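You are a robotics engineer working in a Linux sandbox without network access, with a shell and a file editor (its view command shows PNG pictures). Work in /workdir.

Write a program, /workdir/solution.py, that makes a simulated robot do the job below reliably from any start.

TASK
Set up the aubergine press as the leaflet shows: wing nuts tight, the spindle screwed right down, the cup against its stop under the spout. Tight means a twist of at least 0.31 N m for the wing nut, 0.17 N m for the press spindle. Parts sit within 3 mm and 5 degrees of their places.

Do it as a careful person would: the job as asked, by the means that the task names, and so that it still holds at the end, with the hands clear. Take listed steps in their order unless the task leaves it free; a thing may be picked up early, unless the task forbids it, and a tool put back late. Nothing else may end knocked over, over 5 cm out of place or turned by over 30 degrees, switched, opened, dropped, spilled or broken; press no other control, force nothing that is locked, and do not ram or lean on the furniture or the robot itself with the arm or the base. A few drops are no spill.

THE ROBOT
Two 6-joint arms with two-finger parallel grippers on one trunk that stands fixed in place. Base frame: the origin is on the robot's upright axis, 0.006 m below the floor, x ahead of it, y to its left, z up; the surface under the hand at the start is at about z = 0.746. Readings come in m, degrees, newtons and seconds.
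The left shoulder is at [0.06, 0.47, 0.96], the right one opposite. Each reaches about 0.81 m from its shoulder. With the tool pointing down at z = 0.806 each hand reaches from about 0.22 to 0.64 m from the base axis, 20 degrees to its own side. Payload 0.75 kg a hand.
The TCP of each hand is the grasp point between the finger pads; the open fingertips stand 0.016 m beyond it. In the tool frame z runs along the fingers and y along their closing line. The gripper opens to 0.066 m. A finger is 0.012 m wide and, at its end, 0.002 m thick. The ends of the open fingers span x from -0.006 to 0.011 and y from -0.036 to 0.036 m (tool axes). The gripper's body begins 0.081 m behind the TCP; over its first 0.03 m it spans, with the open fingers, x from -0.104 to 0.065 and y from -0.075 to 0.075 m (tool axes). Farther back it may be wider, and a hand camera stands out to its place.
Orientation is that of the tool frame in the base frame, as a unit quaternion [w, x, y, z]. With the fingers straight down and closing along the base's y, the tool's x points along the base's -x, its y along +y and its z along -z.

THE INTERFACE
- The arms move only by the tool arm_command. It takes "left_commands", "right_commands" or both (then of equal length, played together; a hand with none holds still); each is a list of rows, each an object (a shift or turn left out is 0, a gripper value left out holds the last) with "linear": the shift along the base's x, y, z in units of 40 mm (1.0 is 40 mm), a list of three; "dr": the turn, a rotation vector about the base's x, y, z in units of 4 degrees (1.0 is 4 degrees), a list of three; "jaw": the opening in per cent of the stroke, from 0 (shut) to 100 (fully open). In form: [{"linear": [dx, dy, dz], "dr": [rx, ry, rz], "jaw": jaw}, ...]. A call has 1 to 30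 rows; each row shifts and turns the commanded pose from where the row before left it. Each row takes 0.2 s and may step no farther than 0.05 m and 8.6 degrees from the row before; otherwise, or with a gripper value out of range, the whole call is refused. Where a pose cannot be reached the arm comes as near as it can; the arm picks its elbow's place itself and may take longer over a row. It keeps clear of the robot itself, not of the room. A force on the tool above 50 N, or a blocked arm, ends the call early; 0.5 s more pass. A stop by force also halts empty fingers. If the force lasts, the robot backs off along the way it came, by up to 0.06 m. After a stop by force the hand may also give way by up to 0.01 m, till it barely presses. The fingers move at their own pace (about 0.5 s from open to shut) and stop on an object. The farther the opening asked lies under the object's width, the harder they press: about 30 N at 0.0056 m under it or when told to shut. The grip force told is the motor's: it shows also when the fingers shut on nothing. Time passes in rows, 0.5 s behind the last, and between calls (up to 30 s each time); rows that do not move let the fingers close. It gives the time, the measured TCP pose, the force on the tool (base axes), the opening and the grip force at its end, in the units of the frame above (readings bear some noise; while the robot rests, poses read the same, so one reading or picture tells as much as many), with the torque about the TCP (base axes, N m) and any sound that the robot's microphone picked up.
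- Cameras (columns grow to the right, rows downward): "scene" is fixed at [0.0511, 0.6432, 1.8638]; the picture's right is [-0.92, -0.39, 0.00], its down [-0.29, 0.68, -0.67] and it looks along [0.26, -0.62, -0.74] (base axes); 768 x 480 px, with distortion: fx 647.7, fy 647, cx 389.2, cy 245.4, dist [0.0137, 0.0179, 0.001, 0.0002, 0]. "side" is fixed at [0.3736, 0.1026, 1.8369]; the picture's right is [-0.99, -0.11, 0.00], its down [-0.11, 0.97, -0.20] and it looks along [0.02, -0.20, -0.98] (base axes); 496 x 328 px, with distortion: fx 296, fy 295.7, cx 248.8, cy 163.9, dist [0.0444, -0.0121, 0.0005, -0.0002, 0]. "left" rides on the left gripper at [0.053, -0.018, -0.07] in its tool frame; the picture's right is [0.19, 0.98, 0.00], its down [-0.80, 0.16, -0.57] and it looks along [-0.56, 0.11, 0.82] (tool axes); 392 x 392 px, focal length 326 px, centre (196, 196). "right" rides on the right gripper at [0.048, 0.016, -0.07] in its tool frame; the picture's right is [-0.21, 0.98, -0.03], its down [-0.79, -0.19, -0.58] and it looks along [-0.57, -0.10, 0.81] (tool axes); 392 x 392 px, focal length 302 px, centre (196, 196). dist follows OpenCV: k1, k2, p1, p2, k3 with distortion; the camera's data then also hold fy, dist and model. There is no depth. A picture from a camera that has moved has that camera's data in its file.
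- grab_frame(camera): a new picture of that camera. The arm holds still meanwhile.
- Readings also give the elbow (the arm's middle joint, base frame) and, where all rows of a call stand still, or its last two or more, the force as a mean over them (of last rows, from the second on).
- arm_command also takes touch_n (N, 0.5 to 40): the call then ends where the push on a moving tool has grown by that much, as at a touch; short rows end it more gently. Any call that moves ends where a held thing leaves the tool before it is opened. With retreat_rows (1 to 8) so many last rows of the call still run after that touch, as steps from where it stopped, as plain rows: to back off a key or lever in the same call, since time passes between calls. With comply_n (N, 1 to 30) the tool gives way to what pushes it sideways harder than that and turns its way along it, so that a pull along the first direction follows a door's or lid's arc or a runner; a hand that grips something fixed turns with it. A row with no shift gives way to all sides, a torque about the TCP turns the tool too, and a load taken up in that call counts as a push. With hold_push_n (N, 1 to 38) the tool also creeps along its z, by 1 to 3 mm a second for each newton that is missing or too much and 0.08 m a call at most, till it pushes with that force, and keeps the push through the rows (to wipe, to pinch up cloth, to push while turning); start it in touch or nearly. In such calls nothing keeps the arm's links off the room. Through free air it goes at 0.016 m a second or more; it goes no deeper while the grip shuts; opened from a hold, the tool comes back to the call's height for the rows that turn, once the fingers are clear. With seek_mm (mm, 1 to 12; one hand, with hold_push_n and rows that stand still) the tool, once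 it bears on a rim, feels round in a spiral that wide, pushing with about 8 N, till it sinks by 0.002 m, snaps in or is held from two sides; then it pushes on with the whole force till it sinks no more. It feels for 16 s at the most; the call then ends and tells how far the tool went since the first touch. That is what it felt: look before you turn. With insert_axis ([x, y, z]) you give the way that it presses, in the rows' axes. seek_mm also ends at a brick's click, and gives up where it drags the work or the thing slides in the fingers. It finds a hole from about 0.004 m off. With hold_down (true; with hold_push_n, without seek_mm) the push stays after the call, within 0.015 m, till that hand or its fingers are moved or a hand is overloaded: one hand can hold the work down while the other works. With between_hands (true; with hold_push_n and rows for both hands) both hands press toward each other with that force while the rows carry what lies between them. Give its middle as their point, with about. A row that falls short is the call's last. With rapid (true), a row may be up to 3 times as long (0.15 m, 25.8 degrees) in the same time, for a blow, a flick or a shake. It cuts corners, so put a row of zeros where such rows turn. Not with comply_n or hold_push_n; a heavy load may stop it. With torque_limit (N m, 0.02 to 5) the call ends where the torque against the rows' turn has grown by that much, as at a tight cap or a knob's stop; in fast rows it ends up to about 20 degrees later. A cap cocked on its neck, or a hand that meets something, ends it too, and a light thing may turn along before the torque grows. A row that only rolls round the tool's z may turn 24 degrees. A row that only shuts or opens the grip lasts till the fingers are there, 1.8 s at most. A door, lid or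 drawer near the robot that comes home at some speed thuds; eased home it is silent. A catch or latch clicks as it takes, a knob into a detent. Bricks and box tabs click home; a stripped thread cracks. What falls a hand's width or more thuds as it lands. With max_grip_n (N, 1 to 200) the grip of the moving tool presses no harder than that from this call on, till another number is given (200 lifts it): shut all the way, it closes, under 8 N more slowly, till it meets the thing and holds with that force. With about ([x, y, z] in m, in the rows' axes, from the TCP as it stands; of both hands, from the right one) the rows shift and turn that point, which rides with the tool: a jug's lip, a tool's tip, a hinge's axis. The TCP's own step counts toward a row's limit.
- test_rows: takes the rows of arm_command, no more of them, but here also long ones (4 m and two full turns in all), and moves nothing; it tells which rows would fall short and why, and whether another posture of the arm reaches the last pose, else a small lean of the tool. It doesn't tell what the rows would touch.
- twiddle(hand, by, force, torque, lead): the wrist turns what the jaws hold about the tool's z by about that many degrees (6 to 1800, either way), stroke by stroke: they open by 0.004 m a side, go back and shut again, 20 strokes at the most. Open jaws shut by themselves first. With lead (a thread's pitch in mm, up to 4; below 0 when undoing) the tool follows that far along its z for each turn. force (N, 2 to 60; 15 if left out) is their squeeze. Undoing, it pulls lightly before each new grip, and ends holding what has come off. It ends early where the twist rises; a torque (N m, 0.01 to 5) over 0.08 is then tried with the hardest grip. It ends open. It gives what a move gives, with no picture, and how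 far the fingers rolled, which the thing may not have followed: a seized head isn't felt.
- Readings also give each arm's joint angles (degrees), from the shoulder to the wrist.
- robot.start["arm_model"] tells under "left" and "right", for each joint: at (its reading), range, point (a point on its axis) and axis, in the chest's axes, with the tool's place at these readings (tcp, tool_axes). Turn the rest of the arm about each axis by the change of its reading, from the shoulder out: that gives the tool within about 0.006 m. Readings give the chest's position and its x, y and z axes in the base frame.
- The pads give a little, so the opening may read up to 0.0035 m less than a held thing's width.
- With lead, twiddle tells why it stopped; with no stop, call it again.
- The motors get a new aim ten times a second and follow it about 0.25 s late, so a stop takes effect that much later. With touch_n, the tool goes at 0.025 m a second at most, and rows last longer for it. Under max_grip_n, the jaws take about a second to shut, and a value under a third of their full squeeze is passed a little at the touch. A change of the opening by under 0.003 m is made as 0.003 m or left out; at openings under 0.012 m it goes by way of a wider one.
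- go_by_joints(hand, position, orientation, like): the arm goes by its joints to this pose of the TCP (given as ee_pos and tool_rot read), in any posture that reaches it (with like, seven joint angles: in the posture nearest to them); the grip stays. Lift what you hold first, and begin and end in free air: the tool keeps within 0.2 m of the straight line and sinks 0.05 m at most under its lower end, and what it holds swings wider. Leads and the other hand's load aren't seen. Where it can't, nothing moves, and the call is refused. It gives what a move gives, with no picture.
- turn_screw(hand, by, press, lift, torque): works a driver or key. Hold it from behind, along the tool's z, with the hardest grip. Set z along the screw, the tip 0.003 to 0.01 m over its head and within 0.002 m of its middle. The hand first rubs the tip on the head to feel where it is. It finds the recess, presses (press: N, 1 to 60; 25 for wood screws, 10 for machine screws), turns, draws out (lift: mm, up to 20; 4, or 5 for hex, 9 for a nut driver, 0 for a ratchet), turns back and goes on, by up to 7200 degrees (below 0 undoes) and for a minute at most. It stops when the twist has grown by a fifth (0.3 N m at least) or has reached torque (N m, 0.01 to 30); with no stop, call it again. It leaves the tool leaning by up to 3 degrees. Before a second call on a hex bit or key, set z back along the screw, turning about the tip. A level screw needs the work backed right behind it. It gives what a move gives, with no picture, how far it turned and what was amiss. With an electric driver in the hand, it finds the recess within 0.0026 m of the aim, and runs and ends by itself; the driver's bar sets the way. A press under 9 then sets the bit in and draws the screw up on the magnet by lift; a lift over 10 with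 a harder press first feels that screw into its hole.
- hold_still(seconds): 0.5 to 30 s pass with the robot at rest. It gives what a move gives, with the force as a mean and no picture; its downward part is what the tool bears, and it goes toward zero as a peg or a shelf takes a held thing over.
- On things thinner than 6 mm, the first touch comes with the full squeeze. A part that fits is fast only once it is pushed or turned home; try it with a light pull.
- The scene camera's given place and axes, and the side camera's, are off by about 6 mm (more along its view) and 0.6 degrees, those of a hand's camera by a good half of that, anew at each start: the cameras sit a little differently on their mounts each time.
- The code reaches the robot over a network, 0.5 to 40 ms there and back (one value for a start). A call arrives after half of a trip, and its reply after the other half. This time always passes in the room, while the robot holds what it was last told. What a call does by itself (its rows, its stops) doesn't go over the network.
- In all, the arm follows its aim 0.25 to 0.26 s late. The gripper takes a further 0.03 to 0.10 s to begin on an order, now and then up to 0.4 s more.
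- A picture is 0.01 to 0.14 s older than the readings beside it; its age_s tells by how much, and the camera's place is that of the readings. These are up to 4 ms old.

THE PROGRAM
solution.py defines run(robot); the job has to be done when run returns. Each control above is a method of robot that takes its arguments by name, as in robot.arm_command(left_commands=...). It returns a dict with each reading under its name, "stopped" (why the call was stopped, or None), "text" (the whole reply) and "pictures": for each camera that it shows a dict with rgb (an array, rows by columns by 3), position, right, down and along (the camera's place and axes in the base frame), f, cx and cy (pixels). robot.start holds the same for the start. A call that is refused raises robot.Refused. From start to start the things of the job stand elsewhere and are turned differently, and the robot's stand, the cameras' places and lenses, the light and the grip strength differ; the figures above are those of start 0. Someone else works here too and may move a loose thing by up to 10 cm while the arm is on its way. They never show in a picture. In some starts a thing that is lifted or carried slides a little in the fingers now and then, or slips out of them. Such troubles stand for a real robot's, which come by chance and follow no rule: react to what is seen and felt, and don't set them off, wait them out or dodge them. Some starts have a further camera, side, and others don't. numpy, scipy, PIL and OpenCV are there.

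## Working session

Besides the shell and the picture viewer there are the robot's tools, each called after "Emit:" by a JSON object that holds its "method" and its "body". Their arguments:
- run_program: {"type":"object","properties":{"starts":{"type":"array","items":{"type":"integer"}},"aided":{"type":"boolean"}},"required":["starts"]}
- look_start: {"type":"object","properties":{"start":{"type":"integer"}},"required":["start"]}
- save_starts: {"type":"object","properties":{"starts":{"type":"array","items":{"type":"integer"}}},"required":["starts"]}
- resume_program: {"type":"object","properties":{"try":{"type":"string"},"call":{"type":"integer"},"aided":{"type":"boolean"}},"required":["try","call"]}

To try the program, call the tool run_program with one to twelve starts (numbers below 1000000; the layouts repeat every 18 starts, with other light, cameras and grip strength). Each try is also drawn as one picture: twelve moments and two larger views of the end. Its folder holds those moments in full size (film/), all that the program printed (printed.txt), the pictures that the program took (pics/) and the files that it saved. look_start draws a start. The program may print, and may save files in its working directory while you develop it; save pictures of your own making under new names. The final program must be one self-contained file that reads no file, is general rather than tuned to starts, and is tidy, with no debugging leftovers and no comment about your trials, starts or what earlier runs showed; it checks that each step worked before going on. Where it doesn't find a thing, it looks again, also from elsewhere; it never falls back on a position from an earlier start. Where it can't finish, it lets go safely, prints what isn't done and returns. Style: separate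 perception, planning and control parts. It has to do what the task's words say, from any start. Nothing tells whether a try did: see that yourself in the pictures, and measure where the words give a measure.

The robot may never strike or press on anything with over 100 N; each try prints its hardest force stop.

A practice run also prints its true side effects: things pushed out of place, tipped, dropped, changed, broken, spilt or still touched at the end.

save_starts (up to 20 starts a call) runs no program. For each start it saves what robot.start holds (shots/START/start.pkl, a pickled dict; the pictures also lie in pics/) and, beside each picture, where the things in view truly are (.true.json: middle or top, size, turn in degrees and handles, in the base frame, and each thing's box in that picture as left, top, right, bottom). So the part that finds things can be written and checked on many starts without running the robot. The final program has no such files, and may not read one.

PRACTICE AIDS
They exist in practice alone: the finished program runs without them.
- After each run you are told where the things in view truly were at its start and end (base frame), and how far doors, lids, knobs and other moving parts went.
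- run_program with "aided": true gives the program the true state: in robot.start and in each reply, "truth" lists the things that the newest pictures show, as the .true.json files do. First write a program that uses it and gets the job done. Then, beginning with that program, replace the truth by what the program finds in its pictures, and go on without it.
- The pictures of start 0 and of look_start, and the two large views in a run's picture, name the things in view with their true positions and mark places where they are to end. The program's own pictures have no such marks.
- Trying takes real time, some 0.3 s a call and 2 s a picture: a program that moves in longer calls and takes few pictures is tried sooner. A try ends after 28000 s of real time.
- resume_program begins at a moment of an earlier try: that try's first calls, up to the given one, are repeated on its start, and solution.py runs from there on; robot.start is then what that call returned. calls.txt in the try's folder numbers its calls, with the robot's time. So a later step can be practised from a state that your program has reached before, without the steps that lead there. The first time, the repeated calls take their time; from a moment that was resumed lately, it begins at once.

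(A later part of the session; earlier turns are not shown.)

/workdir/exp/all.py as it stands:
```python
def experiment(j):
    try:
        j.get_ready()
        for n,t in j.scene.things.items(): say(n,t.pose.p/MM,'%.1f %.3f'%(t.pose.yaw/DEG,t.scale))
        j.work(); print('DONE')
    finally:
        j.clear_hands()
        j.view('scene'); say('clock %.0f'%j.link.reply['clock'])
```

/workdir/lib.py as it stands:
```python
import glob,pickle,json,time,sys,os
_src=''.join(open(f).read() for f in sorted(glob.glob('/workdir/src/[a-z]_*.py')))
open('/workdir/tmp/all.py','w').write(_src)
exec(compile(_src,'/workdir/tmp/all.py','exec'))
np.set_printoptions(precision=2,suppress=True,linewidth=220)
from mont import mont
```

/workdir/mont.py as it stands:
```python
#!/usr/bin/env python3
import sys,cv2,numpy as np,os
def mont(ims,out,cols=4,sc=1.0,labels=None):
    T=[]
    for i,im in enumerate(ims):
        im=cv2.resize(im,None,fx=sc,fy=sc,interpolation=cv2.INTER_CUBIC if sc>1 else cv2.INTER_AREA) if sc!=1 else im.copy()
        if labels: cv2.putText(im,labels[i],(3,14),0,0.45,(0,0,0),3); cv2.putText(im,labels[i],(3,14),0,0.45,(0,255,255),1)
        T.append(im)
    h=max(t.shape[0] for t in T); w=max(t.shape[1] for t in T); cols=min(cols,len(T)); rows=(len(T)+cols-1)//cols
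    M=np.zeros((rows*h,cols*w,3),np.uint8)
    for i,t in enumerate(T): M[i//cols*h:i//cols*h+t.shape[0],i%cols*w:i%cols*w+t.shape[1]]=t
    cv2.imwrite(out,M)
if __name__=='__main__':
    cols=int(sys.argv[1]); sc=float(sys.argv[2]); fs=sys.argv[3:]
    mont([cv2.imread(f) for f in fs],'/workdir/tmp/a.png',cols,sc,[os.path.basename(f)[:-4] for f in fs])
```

Emit:
{"method": "run_program", "body": {"starts": [100,101,102,103,104,105,106,107,108]}}

```text
start 100: the program ran to its end; ended at 2695 s after 1550 calls; force stops 1, the hardest at 53 N; side effects: none; picture: runs/033_start100/film.png
truly, at the start (base frame, m): press basket middle [0.449, 0.197, 0.775], turned -118.0 degrees; wooden plunger middle [0.621, 0.241, 0.759], turned -88.0 degrees; spacer tube middle [0.552, -0.235, 0.841], turned 58.0 degrees; spacer tube middle [0.577, -0.254, 0.841], turned -81.0 degrees; crossbar middle [0.442, -0.301, 0.746], turned -97.0 degrees; drip cup middle [0.715, 0.271, 0.756], turned -59.0 degrees; wing nut middle [0.428, 0.324, 0.748], turned -102.0 degrees; wing nut middle [0.643, 0.345, 0.748], turned -124.0 degrees; press spindle middle [0.613, -0.331, 0.787], turned 9.0 degrees
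truly, at the end (base frame, m): press basket middle [0.579, -0.005, 0.843], turned -39.0 degrees; wooden plunger middle [0.579, -0.004, 0.876], turned -59.0 degrees; spacer tube middle [0.581, 0.08, 0.826], turned 144.0 degrees; spacer tube middle [0.576, -0.09, 0.826], turned -60.0 degrees; crossbar middle [0.578, -0.004, 0.908], turned 88.0 degrees; drip cup middle [0.48, -0.001, 0.771], turned -41.0 degrees; wing nut middle [0.575, -0.09, 0.924], turned 149.0 degrees; wing nut middle [0.581, 0.08, 0.924], turned 69.0 degrees; press spindle middle [0.578, -0.004, 0.943], turned 49.0 degrees
The basket is in place.
The plunger is in place.
The first tube is in place.
The second tube is in place.
The crossbar is in place.
The first nut is tight.
The second nut is tight.
The spindle is tight.
The cup is in place.
The press is set up.

start 101: the program ran to its end; ended at 2940 s after 1771 calls; force stops 0; side effects: none; picture: runs/033_start101/film.png
truly, at the start (base frame, m): press basket middle [0.39, 0.181, 0.786], turned -95.0 degrees; wooden plunger middle [0.649, 0.132, 0.769], turned -65.0 degrees; spacer tube middle [0.641, -0.331, 0.851], turned 114.0 degrees; spacer tube middle [0.631, -0.385, 0.851], turned 49.0 degrees; crossbar middle [0.466, -0.331, 0.757], turned -93.0 degrees; drip cup middle [0.612, 0.276, 0.767], turned -36.0 degrees; wing nut middle [0.424, 0.326, 0.759], turned -91.0 degrees; wing nut middle [0.531, 0.258, 0.759], turned -76.0 degrees; press spindle middle [0.629, -0.435, 0.797], turned -68.0 degrees
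truly, at the end (base frame, m): press basket middle [0.564, -0.056, 0.853], turned 141.0 degrees; wooden plunger middle [0.564, -0.057, 0.886], turned -46.0 degrees; spacer tube middle [0.564, -0.141, 0.836], turned 133.0 degrees; spacer tube middle [0.565, 0.027, 0.836], turned -143.0 degrees; crossbar middle [0.563, -0.057, 0.917], turned -90.0 degrees; drip cup middle [0.467, -0.056, 0.782], turned -17.0 degrees; wing nut middle [0.564, -0.141, 0.933], turned -137.0 degrees; wing nut middle [0.564, 0.027, 0.933], turned -6.0 degrees; press spindle middle [0.563, -0.057, 0.952], turned -173.0 degrees
The basket is in place.
The plunger is in place.
The first tube is in place.
The second tube is in place.
The crossbar is in place.
The first nut is tight.
The second nut is tight.
The spindle is tight.
The cup is in place.
The press is set up.

start 102: the program ran to its end; ended at 2230 s after 1361 calls; force stops 0; side effects: none; picture: runs/033_start102/film.png
truly, at the start (base frame, m): press basket middle [0.491, 0.196, 0.778], turned -65.0 degrees; wooden plunger middle [0.702, 0.18, 0.762], turned -96.0 degrees; spacer tube middle [0.571, -0.245, 0.843], turned -167.0 degrees; spacer tube middle [0.576, -0.282, 0.843], turned 90.0 degrees; crossbar middle [0.382, -0.374, 0.749], turned -109.0 degrees; drip cup middle [0.576, 0.215, 0.76], turned -67.0 degrees; wing nut middle [0.497, 0.328, 0.752], turned -96.0 degrees; wing nut middle [0.636, 0.302, 0.752], turned -158.0 degrees; press spindle middle [0.615, -0.358, 0.79], turned 150.0 degrees
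truly, at the end (base frame, m): press basket middle [0.564, -0.059, 0.845], turned -121.0 degrees; wooden plunger middle [0.563, -0.06, 0.877], turned -92.0 degrees; spacer tube middle [0.552, -0.142, 0.828], turned -155.0 degrees; spacer tube middle [0.575, 0.022, 0.828], turned 113.0 degrees; crossbar middle [0.563, -0.06, 0.908], turned 83.0 degrees; drip cup middle [0.576, 0.215, 0.76], turned -67.0 degrees; wing nut middle [0.575, 0.022, 0.923], turned 135.0 degrees; wing nut middle [0.552, -0.143, 0.923], turned -164.0 degrees; press spindle middle [0.551, -0.267, 0.771], turned 59.0 degrees
The basket is in place.
The plunger is in place.
The first tube is in place.
The second tube is in place.
The crossbar is in place.
The first nut is tight.
The second nut is tight.
Stopped: the spindle is not to be found. Not done: spindle, cup

start 103: the program ran to its end; ended at 2464 s after 1513 calls; force stops 1, the hardest at 50 N; side effects: none; picture: runs/033_start103/film.png
truly, at the start (base frame, m): press basket middle [0.422, 0.184, 0.788], turned -102.0 degrees; wooden plunger middle [0.553, 0.226, 0.771], turned -109.0 degrees; spacer tube middle [0.572, -0.237, 0.855], turned 151.0 degrees; spacer tube middle [0.567, -0.302, 0.855], turned 74.0 degrees; crossbar middle [0.379, -0.224, 0.758], turned -76.0 degrees; drip cup middle [0.644, 0.364, 0.768], turned -45.0 degrees; wing nut middle [0.436, 0.278, 0.76], turned -97.0 degrees; wing nut middle [0.492, 0.292, 0.76], turned -106.0 degrees; press spindle middle [0.614, -0.368, 0.8], turned 13.0 degrees
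truly, at the end (base frame, m): press basket middle [0.551, -0.032, 0.857], turned -25.0 degrees; wooden plunger middle [0.551, -0.032, 0.891], turned -176.0 degrees; spacer tube middle [0.557, 0.056, 0.84], turned -162.0 degrees; spacer tube middle [0.544, -0.118, 0.84], turned 100.0 degrees; crossbar middle [0.55, -0.031, 0.924], turned 85.0 degrees; drip cup middle [0.451, -0.023, 0.784], turned -100.0 degrees; wing nut middle [0.543, -0.118, 0.94], turned -137.0 degrees; wing nut middle [0.558, 0.056, 0.94], turned -34.0 degrees; press spindle middle [0.55, -0.031, 0.959], turned -2.0 degrees
The basket is in place.
The plunger is in place.
The first tube is in place.
The second tube is in place.
The crossbar is in place.
The first nut is tight.
The second nut is tight.
The spindle is tight.
The cup is in place.
The press is set up.

start 104: the program ran to its end; ended at 2574 s after 1492 calls; force stops 0; side effects: none; picture: runs/033_start104/film.png
truly, at the start (base frame, m): press basket middle [0.465, 0.197, 0.771], turned -139.0 degrees; wooden plunger middle [0.636, 0.17, 0.754], turned -124.0 degrees; spacer tube middle [0.548, -0.324, 0.839], turned 163.0 degrees; spacer tube middle [0.522, -0.364, 0.839], turned -27.0 degrees; crossbar middle [0.369, -0.275, 0.741], turned -98.0 degrees; drip cup middle [0.68, 0.279, 0.752], turned -124.0 degrees; wing nut middle [0.375, 0.243, 0.743], turned -70.0 degrees; wing nut middle [0.568, 0.201, 0.743], turned -76.0 degrees; press spindle middle [0.512, -0.431, 0.783], turned 139.0 degrees
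truly, at the end (base frame, m): press basket middle [0.554, -0.033, 0.841], turned 82.0 degrees; wooden plunger middle [0.553, -0.033, 0.874], turned -106.0 degrees; spacer tube middle [0.547, -0.119, 0.823], turned 179.0 degrees; spacer tube middle [0.56, 0.053, 0.823], turned -39.0 degrees; crossbar middle [0.554, -0.033, 0.907], turned 86.0 degrees; drip cup middle [0.68, 0.279, 0.752], turned -124.0 degrees; wing nut middle [0.547, -0.12, 0.923], turned 162.0 degrees; wing nut middle [0.56, 0.054, 0.923], turned -59.0 degrees; press spindle middle [0.554, -0.033, 0.951], turned 178.0 degrees
The basket is in place.
The plunger is in place.
The first tube is in place.
The second tube is in place.
The crossbar is in place.
The first nut is tight.
The second nut is tight.
Stopped: the spindle is not to be found. Not done: spindle, cup

start 105: the program ran to its end; ended at 2479 s after 1481 calls; force stops 0; side effects: none; picture: runs/033_start105/film.png
truly, at the start (base frame, m): press basket middle [0.39, 0.061, 0.774], turned -88.0 degrees; wooden plunger middle [0.657, 0.092, 0.757], turned -68.0 degrees; spacer tube middle [0.583, -0.295, 0.842], turned -116.0 degrees; spacer tube middle [0.607, -0.326, 0.842], turned -108.0 degrees; crossbar middle [0.45, -0.332, 0.744], turned -141.0 degrees; drip cup middle [0.538, 0.186, 0.755], turned -128.0 degrees; wing nut middle [0.453, 0.208, 0.746], turned -70.0 degrees; wing nut middle [0.643, 0.224, 0.746], turned -72.0 degrees; press spindle middle [0.619, -0.414, 0.786], turned 82.0 degrees
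truly, at the end (base frame, m): press basket middle [0.564, -0.076, 0.844], turned -33.0 degrees; wooden plunger middle [0.565, -0.077, 0.877], turned -104.0 degrees; spacer tube middle [0.576, 0.01, 0.826], turned -114.0 degrees; spacer tube middle [0.556, -0.163, 0.826], turned -25.0 degrees; crossbar middle [0.565, -0.076, 0.91], turned -96.0 degrees; drip cup middle [0.465, -0.066, 0.77], turned -161.0 degrees; wing nut middle [0.555, -0.163, 0.926], turned 124.0 degrees; wing nut middle [0.575, 0.01, 0.926], turned -129.0 degrees; press spindle middle [0.565, -0.076, 0.946], turned 177.0 degrees
The basket is in place.
The plunger is in place.
The first tube is in place.
The second tube is in place.
The crossbar is in place.
The first nut is tight.
The second nut is tight.
The spindle is tight.
The cup is in place.
The press is set up.

start 106: the program ran to its end; ended at 2592 s after 1541 calls; force stops 0; side effects: none; picture: runs/033_start106/film.png
truly, at the start (base frame, m): press basket middle [0.392, 0.101, 0.776], turned -83.0 degrees; wooden plunger middle [0.582, 0.154, 0.758], turned -115.0 degrees; spacer tube middle [0.604, -0.31, 0.847], turned -134.0 degrees; spacer tube middle [0.582, -0.368, 0.847], turned -78.0 degrees; crossbar middle [0.384, -0.299, 0.744], turned -87.0 degrees; drip cup middle [0.623, 0.323, 0.756], turned -94.0 degrees; wing nut middle [0.483, 0.312, 0.747], turned -44.0 degrees; wing nut middle [0.507, 0.186, 0.747], turned -103.0 degrees; press spindle middle [0.584, -0.443, 0.789], turned -26.0 degrees
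truly, at the end (base frame, m): press basket middle [0.558, -0.073, 0.85], turned 157.0 degrees; wooden plunger middle [0.559, -0.072, 0.885], turned -80.0 degrees; spacer tube middle [0.565, 0.018, 0.831], turned -76.0 degrees; spacer tube middle [0.553, -0.165, 0.831], turned -64.0 degrees; crossbar middle [0.559, -0.073, 0.92], turned -93.0 degrees; drip cup middle [0.453, -0.066, 0.772], turned -79.0 degrees; wing nut middle [0.553, -0.164, 0.937], turned -53.0 degrees; wing nut middle [0.564, 0.019, 0.937], turned -99.0 degrees; press spindle middle [0.559, -0.073, 0.957], turned -136.0 degrees
The basket is in place.
The plunger is in place.
The first tube is in place.
The second tube is in place.
The crossbar is in place.
The first nut is tight.
The second nut is tight.
The spindle is tight.
The cup is in place.
The press is set up.

start 107: the program ran to its end; ended at 2568 s after 1552 calls; force stops 0; side effects: none; picture: runs/033_start107/film.png
truly, at the start (base frame, m): press basket middle [0.449, 0.156, 0.775], turned -91.0 degrees; wooden plunger middle [0.654, 0.204, 0.758], turned -123.0 degrees; spacer tube middle [0.649, -0.26, 0.844], turned 33.0 degrees; spacer tube middle [0.618, -0.313, 0.844], turned -44.0 degrees; crossbar middle [0.406, -0.289, 0.745], turned -91.0 degrees; drip cup middle [0.673, 0.309, 0.756], turned -138.0 degrees; wing nut middle [0.461, 0.323, 0.747], turned -54.0 degrees; wing nut middle [0.568, 0.285, 0.747], turned -88.0 degrees; press spindle middle [0.563, -0.339, 0.788], turned -67.0 degrees; peg block middle [0.608, -0.3, 0.762], turned -138.0 degrees
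truly, at the end (base frame, m): press basket middle [0.568, -0.018, 0.846], turned -14.0 degrees; wooden plunger middle [0.568, -0.018, 0.881], turned -106.0 degrees; spacer tube middle [0.567, -0.105, 0.828], turned 50.0 degrees; spacer tube middle [0.57, 0.072, 0.828], turned 49.0 degrees; crossbar middle [0.568, -0.017, 0.914], turned -91.0 degrees; drip cup middle [0.465, -0.015, 0.771], turned -136.0 degrees; wing nut middle [0.567, -0.105, 0.93], turned 89.0 degrees; wing nut middle [0.569, 0.072, 0.93], turned -155.0 degrees; press spindle middle [0.568, -0.017, 0.95], turned 71.0 degrees
The basket is in place.
The plunger is in place.
The first tube is in place.
The second tube is in place.
The crossbar is in place.
The first nut is tight.
The second nut is tight.
The spindle is tight.
The cup is in place.
The press is set up.

start 108: the program ran to its end; ended at 2610 s after 1604 calls; force stops 0; side effects: none; picture: runs/033_start108/film.png
truly, at the start (base frame, m): press basket middle [0.42, 0.106, 0.787], turned -104.0 degrees; wooden plunger middle [0.544, 0.041, 0.769], turned -104.0 degrees; spacer tube middle [0.493, -0.374, 0.858], turned -11.0 degrees; spacer tube middle [0.516, -0.437, 0.858], turned 5.0 degrees; crossbar middle [0.285, -0.41, 0.756], turned -109.0 degrees; drip cup middle [0.663, 0.167, 0.767], turned -133.0 degrees; wing nut middle [0.497, 0.165, 0.758], turned -104.0 degrees; wing nut middle [0.646, 0.079, 0.758], turned -132.0 degrees; press spindle middle [0.585, -0.49, 0.8], turned -133.0 degrees
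truly, at the end (base frame, m): press basket middle [0.532, -0.168, 0.86], turned -146.0 degrees; wooden plunger middle [0.533, -0.168, 0.895], turned -139.0 degrees; spacer tube middle [0.516, -0.259, 0.841], turned 1.0 degrees; spacer tube middle [0.55, -0.08, 0.841], turned -95.0 degrees; crossbar middle [0.532, -0.169, 0.929], turned 79.0 degrees; drip cup middle [0.429, -0.149, 0.783], turned -114.0 degrees; wing nut middle [0.515, -0.259, 0.946], turned 66.0 degrees; wing nut middle [0.55, -0.08, 0.946], turned -94.0 degrees; press spindle middle [0.532, -0.169, 0.966], turned 60.0 degrees; peg block middle [0.542, -0.447, 0.774], turned -46.0 degrees
The basket is in place.
The plunger is in place.
The first tube is in place.
The second tube is in place.
The crossbar is in place.
The first nut is tight.
The second nut is tight.
The spindle is tight.
The cup is in place.
The press is set up.
```

```bash
cd /workdir; ls runs/033_start102 runs/033_start102/film; ls runs/033_start102/pics | wc -l; tail -130 runs/033_start102/calls.txt | cut -c1-170 | head -80
```

```text
runs/033_start102:
calls.txt
film
film.png
pics
printed.txt
solution.py

runs/033_start102/film:
00_0s.png
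01_50s.png
02_171s.png
03_270s.png
04_497s.png
05_765s.png
06_1058s.png
07_1301s.png
08_1744s.png
09_1877s.png
10_2123s.png
11_2230s.png
568
1232 1981.7 s arm_command
1233 1981.7 s grab_frame
1234 1986.5 s arm_command
1235 1986.5 s grab_frame
1236 1993.6 s arm_command
1237 1995.9 s arm_command
1238 1995.9 s grab_frame
1239 1995.9 s grab_frame
1240 1995.9 s grab_frame
1241 2003.0 s arm_command
1242 2003.7 s arm_command
1243 2003.7 s grab_frame
1244 2003.8 s grab_frame
1245 2006.9 s arm_command
1246 2006.9 s grab_frame
1247 2010.4 s arm_command
1248 2010.4 s grab_frame
1249 2013.5 s arm_command
1250 2013.5 s grab_frame
1251 2017.0 s arm_command
1252 2017.0 s grab_frame
1253 2019.9 s arm_command
1254 2019.9 s grab_frame
1255 2023.5 s arm_command
1256 2023.5 s grab_frame
1257 2027.2 s arm_command
1258 2027.2 s grab_frame
1259 2030.7 s arm_command
1260 2030.7 s grab_frame
1261 2034.2 s arm_command
1262 2034.2 s grab_frame
1263 2038.5 s arm_command
1264 2038.5 s grab_frame
1265 2042.0 s arm_command
1266 2042.0 s grab_frame
1267 2046.2 s arm_command
1268 2046.2 s grab_frame
1269 2052.7 s arm_command
1270 2053.4 s arm_command
1271 2056.5 s arm_command
1272 2056.5 s grab_frame
1273 2060.0 s arm_command
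1274 2060.0 s grab_frame
1275 2063.1 s arm_command
1276 2063.1 s grab_frame
1277 2066.4 s arm_command
1278 2066.4 s grab_frame
1279 2069.3 s arm_command
1280 2069.3 s grab_frame
1281 2072.8 s arm_command
1282 2072.8 s grab_frame
1283 2076.6 s arm_command
1284 2076.6 s grab_frame
1285 2080.1 s arm_command
1286 2080.1 s grab_frame
1287 2083.6 s arm_command
1288 2083.6 s grab_frame
1289 2087.9 s arm_command
1290 2087.9 s grab_frame
1291 2091.4 s arm_command
1292 2091.4 s grab_frame
1293 2095.5 s arm_command
1294 2095.5 s grab_frame
1295 2102.1 s arm_command
1296 2102.8 s arm_command
1297 2108.8 s arm_command
1298 2108.8 s grab_frame
1299 2113.7 s arm_command
1300 2113.7 s grab_frame
1301 2120.9 s arm_command
1302 2123.2 s arm_command
1303 2123.2 s grab_frame
1304 2123.2 s grab_frame
1305 2123.2 s grab_frame
1306 2130.3 s arm_command
1307 2131.0 s arm_command
1308 2131.0 s grab_frame
1309 2131.1 s grab_frame
1310 2134.2 s arm_command
1311 2134.2 s grab_frame
```

View /workdir/runs/033_start102/film.png

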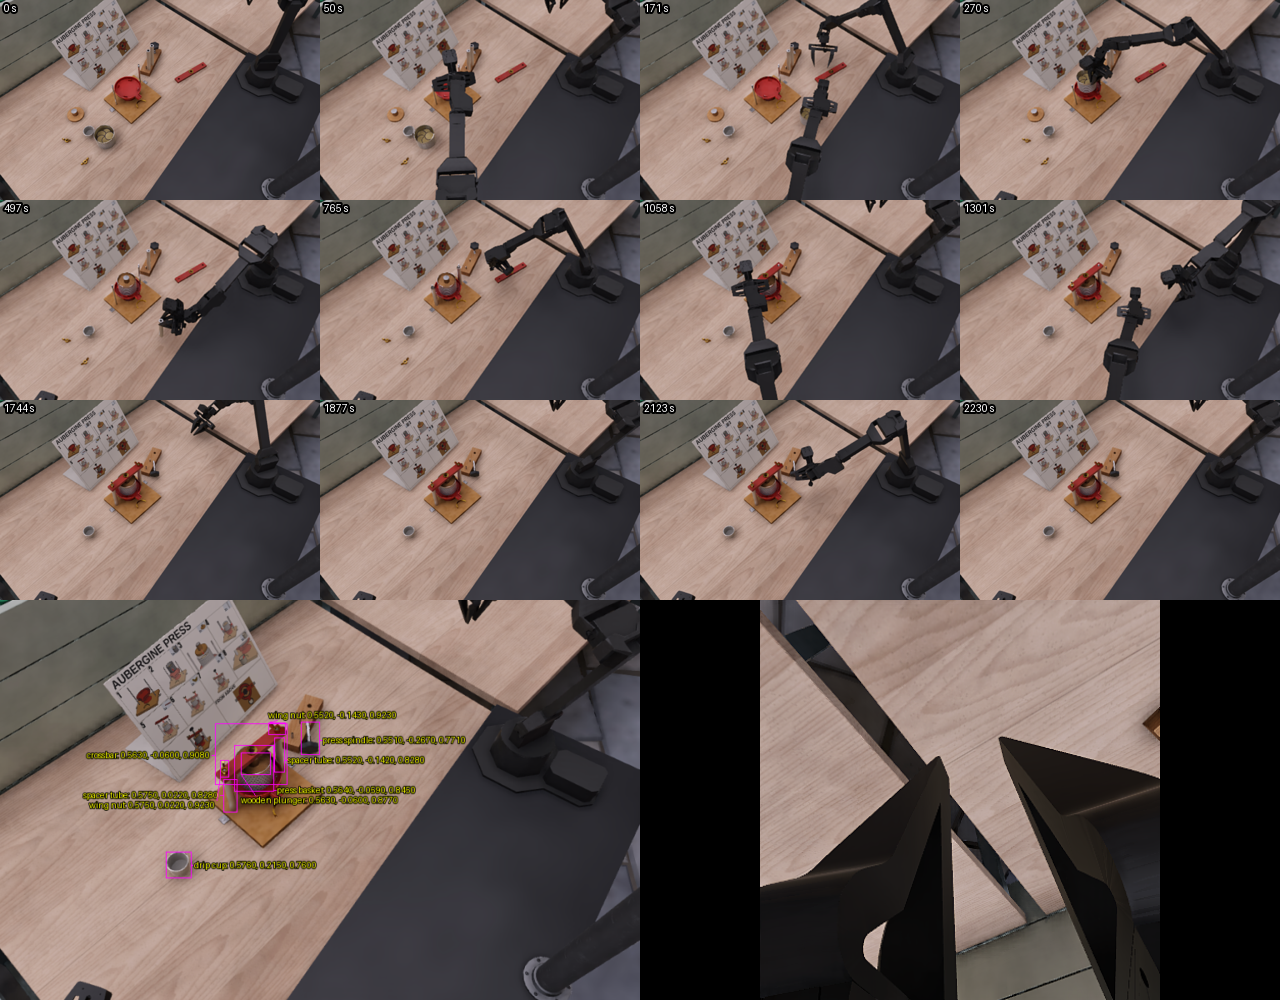

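```bash
cd /workdir && awk '$2>1660 && $2<1760' runs/033_start102/calls.txt | cut -c1-200; ls runs/033_start102/pics | grep png | sort -n | awk 'NR>180 && NR<205' | tr '\n' ' '; echo; grep -v "arm_command$\|grab_frame$\|go_by_joints$" runs/033_start10*/calls.txt | cut -c1-200 | head -40; cat runs/033_start102/pics/190_*.json
```

```text
1054 1660.8 s arm_command
1055 1661.5 s go_by_joints
1056 1662.4 s arm_command
1057 1663.3 s arm_command
1058 1664.2 s arm_command
1059 1665.1 s arm_command
1060 1666.0 s arm_command
1061 1667.0 s arm_command
1062 1667.8 s arm_command
1063 1668.8 s arm_command
1064 1669.7 s arm_command
1065 1670.6 s arm_command
1066 1671.5 s arm_command
1067 1672.4 s arm_command
1068 1673.3 s arm_command
1069 1674.2 s arm_command
1070 1675.1 s arm_command
1071 1676.0 s arm_command
1072 1676.9 s arm_command
1073 1678.2 s arm_command
1074 1678.9 s go_by_joints
1075 1679.6 s go_by_joints
1076 1682.1 s arm_command
1077 1684.6 s arm_command
1078 1685.5 s arm_command
1079 1688.5 s arm_command
1080 1688.5 s grab_frame
1081 1694.5 s arm_command
1082 1694.5 s grab_frame
1083 1695.6 s arm_command
1084 1702.7 s arm_command
1085 1702.7 s grab_frame
1086 1709.3 s arm_command
1087 1710.4 s arm_command
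1088 1710.4 s grab_frame
1089 1711.4 s arm_command
1090 1713.9 s arm_command
1091 1714.6 s go_by_joints
1092 1714.6 s grab_frame
1093 1717.0 s arm_command
1094 1717.9 s arm_command
1095 1719.0 s arm_command
1096 1722.2 s arm_command
1097 1722.9 s go_by_joints
1098 1723.8 s arm_command
1099 1724.5 s go_by_joints
1100 1725.4 s arm_command
1101 1726.5 s arm_command
1102 1728.6 s arm_command
1103 1731.1 s arm_command
1104 1734.1 s arm_command
1105 1734.1 s grab_frame
1106 1739.5 s arm_command
1107 1739.5 s grab_frame
1108 1743.8 s arm_command
1109 1743.8 s grab_frame
1110 1743.8 s grab_frame
1111 1743.8 s grab_frame
1112 1750.2 s arm_command
1113 1750.2 s grab_frame
1114 1750.3 s grab_frame
1115 1753.4 s arm_command
1116 1753.4 s grab_frame
1117 1756.9 s arm_command
1118 1756.9 s grab_frame
1205_right.png 1207_right.png 1209_right.png 1211_right.png 1213_right.png 1215_right.png 1217_right.png 1219_right.png 1221_right.png 1223_right.png 1225_right.png 1230_right.png 1232_right.png 1235_right.png 1236_scene.png 1237_side.png 1240_scene.png 1241_side.png 1243_left.png 1245_left.png 1247_left.png 1249_left.png 1251_left.png 1253_left.png cat: 'runs/033_start102/pics/190_*.json': No such file or directory
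```

View /workdir/runs/033_start104/film.png

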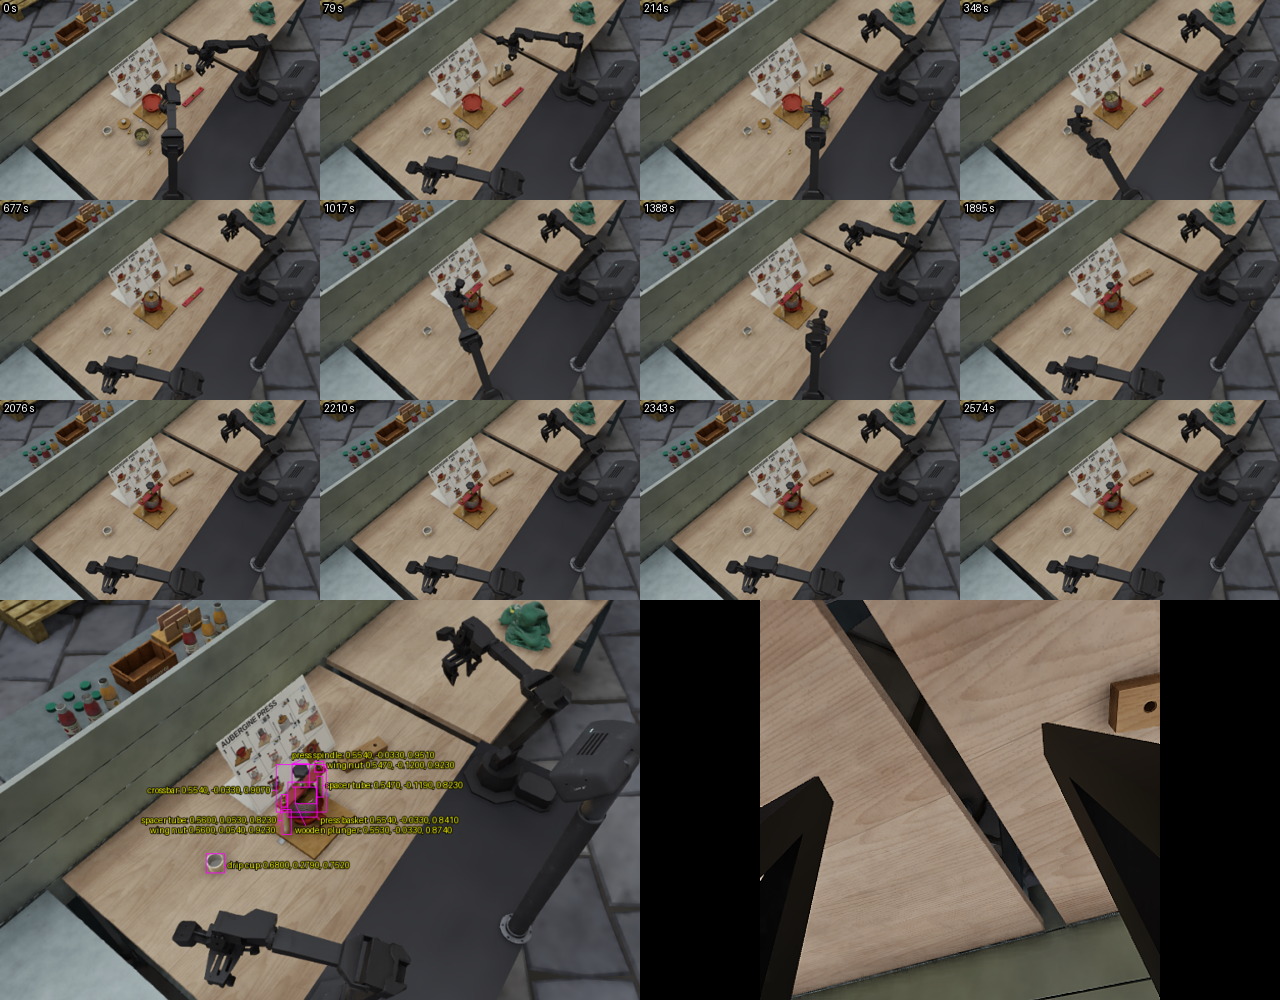

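```bash
cd /workdir && awk '$2>1640 && $2<2090 {printf "%s:%s:%s ", $1,$2,substr($4,1,2)}' runs/033_start104/calls.txt | fold -w 250; echo; ls runs/033_start104/pics | grep png | sort -n | awk -F_ '$1>960' | tr '\n' ' ' | sed 's/.png//g'; cat runs/033_start104/pics/$(ls runs/033_start104/pics | grep json | sort -n | tail -1)
```

```text
977:1640.4:ar 978:1641.3:ar 979:1642.3:ar 980:1643.2:ar 981:1644.2:ar 982:1645.1:ar 983:1646.1:ar 984:1647.0:ar 985:1647.8:go 986:1649.5:ar 987:1651.5:ar 988:1651.5:gr 989:1653.3:ar 990:1654.1:go 991:1656.0:ar 992:1657.0:ar 993:1657.9:ar 994:1658.9:a
r 995:1659.8:ar 996:1660.8:ar 997:1661.7:ar 998:1662.6:ar 999:1663.6:ar 1000:1664.5:ar 1001:1665.5:ar 1002:1666.2:go 1003:1668.0:ar 1004:1669.9:ar 1005:1670.0:gr 1006:1671.8:ar 1007:1672.5:go 1008:1674.5:ar 1009:1675.4:ar 1010:1676.4:ar 1011:1677.3:a
r 1012:1678.2:ar 1013:1679.2:ar 1014:1680.1:ar 1015:1681.1:ar 1016:1682.0:ar 1017:1683.0:ar 1018:1683.9:ar 1019:1684.8:ar 1020:1685.6:go 1021:1687.4:ar 1022:1689.3:ar 1023:1689.3:gr 1024:1691.2:ar 1025:1691.9:go 1026:1693.9:ar 1027:1694.8:ar 1028:169
5.8:ar 1029:1696.7:ar 1030:1697.6:ar 1031:1698.6:ar 1032:1699.5:ar 1033:1700.5:ar 1034:1701.4:ar 1035:1702.3:ar 1036:1703.3:ar 1037:1704.2:ar 1038:1705.0:go 1039:1706.8:ar 1040:1708.7:ar 1041:1708.7:gr 1042:1710.5:ar 1043:1711.3:go 1044:1713.2:ar 104
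5:1714.2:ar 1046:1715.1:ar 1047:1716.1:ar 1048:1717.0:ar 1049:1718.0:ar 1050:1718.9:ar 1051:1719.8:ar 1052:1720.6:go 1053:1722.3:ar 1054:1724.1:ar 1055:1724.1:gr 1056:1725.5:ar 1057:1728.7:ar 1058:1728.8:gr 1059:1730.8:ar 1060:1731.5:go 1061:1733.5:a
r 1062:1734.4:ar 1063:1735.2:go 1064:1736.1:ar 1065:1737.1:ar 1066:1738.0:ar 1067:1739.0:ar 1068:1739.9:ar 1069:1740.8:ar 1070:1741.8:ar 1071:1742.7:ar 1072:1743.7:ar 1073:1744.6:ar 1074:1745.6:ar 1075:1746.5:ar 1076:1747.5:ar 1077:1748.4:ar 1078:174
9.3:ar 1079:1750.2:go 1080:1752.5:ar 1081:1755.1:ar 1082:1756.0:ar 1083:1759.8:ar 1084:1759.9:gr 1085:1765.1:ar 1086:1765.2:gr 1087:1766.4:ar 1088:1773.9:ar 1089:1775.2:ar 1090:1775.2:gr 1091:1782.2:ar 1092:1784.8:ar 1093:1784.8:gr 1094:1785.8:ar 109
5:1788.5:ar 1096:1789.3:go 1097:1789.3:gr 1098:1792.1:ar 1099:1793.1:ar 1100:1794.7:ar 1101:1798.1:ar 1102:1798.1:gr 1103:1805.1:ar 1104:1807.2:ar 1105:1808.0:go 1106:1808.0:gr 1107:1814.0:ar 1108:1814.1:gr 1109:1821.0:ar 1110:1821.0:gr 1111:1827.6:a
r 1112:1828.5:ar 1113:1830.8:ar 1114:1831.6:go 1115:1832.6:ar 1116:1833.5:ar 1117:1834.5:ar 1118:1835.4:ar 1119:1836.3:ar 1120:1837.3:ar 1121:1838.2:ar 1122:1839.2:ar 1123:1840.1:ar 1124:1841.1:ar 1125:1842.0:ar 1126:1843.0:ar 1127:1843.9:ar 1128:184
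6.5:ar 1129:1853.0:ar 1130:1853.8:ar 1131:1855.9:ar 1132:1856.7:go 1133:1857.5:go 1134:1858.4:ar 1135:1859.5:ar 1136:1862.5:ar 1137:1865.8:ar 1138:1866.8:ar 1139:1873.3:ar 1140:1873.3:gr 1141:1880.1:ar 1142:1880.2:gr 1143:1881.3:ar 1144:1883.3:ar 114
5:1883.3:gr 1146:1889.0:ar 1147:1889.0:gr 1148:1894.7:ar 1149:1900.0:ar 1150:1900.1:gr 1151:1905.7:ar 1152:1905.7:gr 1153:1912.6:ar 1154:1914.2:ar 1155:1914.2:gr 1156:1914.2:gr 1157:1914.3:gr 1158:1916.1:ar 1159:1922.9:ar 1160:1924.1:ar 1161:1924.1:g
r 1162:1927.1:ar 1163:1927.2:gr 1164:1933.2:ar 1165:1933.2:gr 1166:1937.7:ar 1167:1937.7:gr 1168:1937.7:gr 1169:1937.8:gr 1170:1945.0:ar 1171:1945.0:gr 1172:1945.1:gr 1173:1948.2:ar 1174:1948.3:gr 1175:1951.8:ar 1176:1951.9:gr 1177:1955.0:ar 1178:195
5.0:gr 1179:1958.4:ar 1180:1958.4:gr 1181:1961.4:ar 1182:1961.4:gr 1183:1965.0:ar 1184:1965.0:gr 1185:1968.8:ar 1186:1968.8:gr 1187:1972.3:ar 1188:1972.4:gr 1189:1975.9:ar 1190:1976.0:gr 1191:1980.3:ar 1192:1980.3:gr 1193:1983.9:ar 1194:1983.9:gr 119
5:1988.1:ar 1196:1988.1:gr 1197:1994.7:ar 1198:1995.4:ar 1199:1998.6:ar 1200:1998.6:gr 1201:2002.2:ar 1202:2002.2:gr 1203:2005.3:ar 1204:2005.4:gr 1205:2008.7:ar 1206:2008.8:gr 1207:2011.7:ar 1208:2011.8:gr 1209:2015.3:ar 1210:2015.3:gr 1211:2019.1:a
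r 1212:2019.1:gr 1213:2022.7:ar 1214:2022.7:gr 1215:2026.3:ar 1216:2026.3:gr 1217:2030.7:ar 1218:2030.7:gr 1219:2034.2:ar 1220:2034.3:gr 1221:2038.4:ar 1222:2038.5:gr 1223:2045.0:ar 1224:2045.8:ar 1225:2048.7:ar 1226:2054.1:ar 1227:2054.1:gr 1228:205
7.1:ar 1229:2057.2:gr 1230:2063.2:ar 1231:2063.2:gr 1232:2067.7:ar 1233:2067.7:gr 1234:2067.7:gr 1235:2067.8:gr 1236:2075.1:ar 1237:2076.2:ar 1238:2076.2:gr 1239:2076.3:gr 1240:2079.4:ar 1241:2079.5:gr 1242:2083.0:ar 1243:2083.1:gr 1244:2086.2:ar 124
5:2086.2:gr 1246:2089.6:ar 1247:2089.6:gr 
976_right 993_right 1011_right 1030_right 1047_right 1064_right 1082_right 1101_right 1115_right 1118_right 1144_right 1146_right 1150_right 1153_right 1157_right 1163_right 1167_right 1169_left 1171_left 1201_right 1203_right 1206_right 1208_right 1212_left 1214_left 1217_left 1218_scene 1219_side 1223_left 1225_left 1227_left 1229_left 1230_scene 1231_side 1233_scene 1234_side 1236_left 1238_left 1240_left 1242_left 1244_left 1246_left 1248_left 1250_left 1252_left 1254_left 1256_left 1258_left 1262_right 1264_right 1266_right 1268_right 1270_right 1272_right 1274_right 1276_right 1278_right 1280_right 1282_right 1284_right 1290_left 1292_left 1294_left 1296_left 1297_scene 1298_side 1301_scene 1302_side 1304_left 1306_left 1308_left 1310_left 1312_left 1314_left 1316_left 1318_left 1320_left 1322_left 1324_left 1326_left 1330_right 1332_right 1334_right 1336_right 1338_right 1340_right 1342_right 1344_right 1346_right 1348_right 1350_right 1352_right 1357_left 1360_left 1362_left 1364_left 1365_scene 1366_side 1369_scene 1370_side 1372_left 1374_left 1376_left 1378_left 1380_left 1382_left 1384_left 1386_left 1388_left 1390_left 1392_left 1394_left 1398_right 1400_right 1402_right 1404_right 1406_right 1408_right 1410_right 1412_right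 1414_right 1416_right 1418_right 1420_right 1425_left 1427_left 1430_left 1432_left 1433_scene 1434_side 1437_scene 1438_side 1440_left 1442_left 1444_left 1446_left 1448_left 1450_left 1452_left 1454_left 1456_left 1458_left 1460_left 1462_left 1466_right 1468_right 1470_right 1472_right 1474_right 1476_right 1478_right 1480_right 1482_right 1484_right 1486_right 1488_right 1493_left 1495_left 1497_left 1499_left 1500_scene 1501_side 1504_scene 1505_side 1507_left 1509_left 1511_left 1513_left 1515_left 1517_left 1519_left 1521_left 1523_left 1525_left 1527_left 1529_left 1533_right 1535_right 1537_right 1539_right 1541_right 1543_right 1545_right 1547_right 1549_right 1551_right 1553_right 1555_right {"position": [0.3542, -0.0671, 1.0937], "right": [-0.5222, 0.8335, 0.1805], "down": [0.2161, -0.0754, 0.9735], "along": [0.825, 0.5474, -0.1408], "f": 319.3, "cx": 196.0, "cy": 196.0, "age_s": 0.025}
```

```bash
cd /workdir && cat > tmp/pp.py <<'E'
from lib import *
d,a,b=sys.argv[1],int(sys.argv[2]),int(sys.argv[3])
fs=sorted(glob.glob(f'runs/{d}/pics/*.png'),key=lambda f:int(os.path.basename(f).split('_')[0]))
fs=[f for f in fs if not os.path.basename(f).startswith('000')]
ns=[int(l.split()[0]) for l in open(f'runs/{d}/calls.txt') if 'grab_frame' in l]
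print(len(fs),len(ns))
sel=[(n,f) for n,f in zip(ns,fs) if a<=n<=b]
mont([cv2.resize(cv2.imread(f),(392,392)) for n,f in sel],sys.argv[4] if len(sys.argv)>4 else 'tmp/a.png',4,1.0,['%d %s'%(n,os.path.basename(f)) for n,f in sel])
E
./py tmp/pp.py 033_start104 1088 1152 tmp/a.png; ./py tmp/pp.py 033_start102 1084 1109 tmp/b.png
```

```text
330 330
280 280
```

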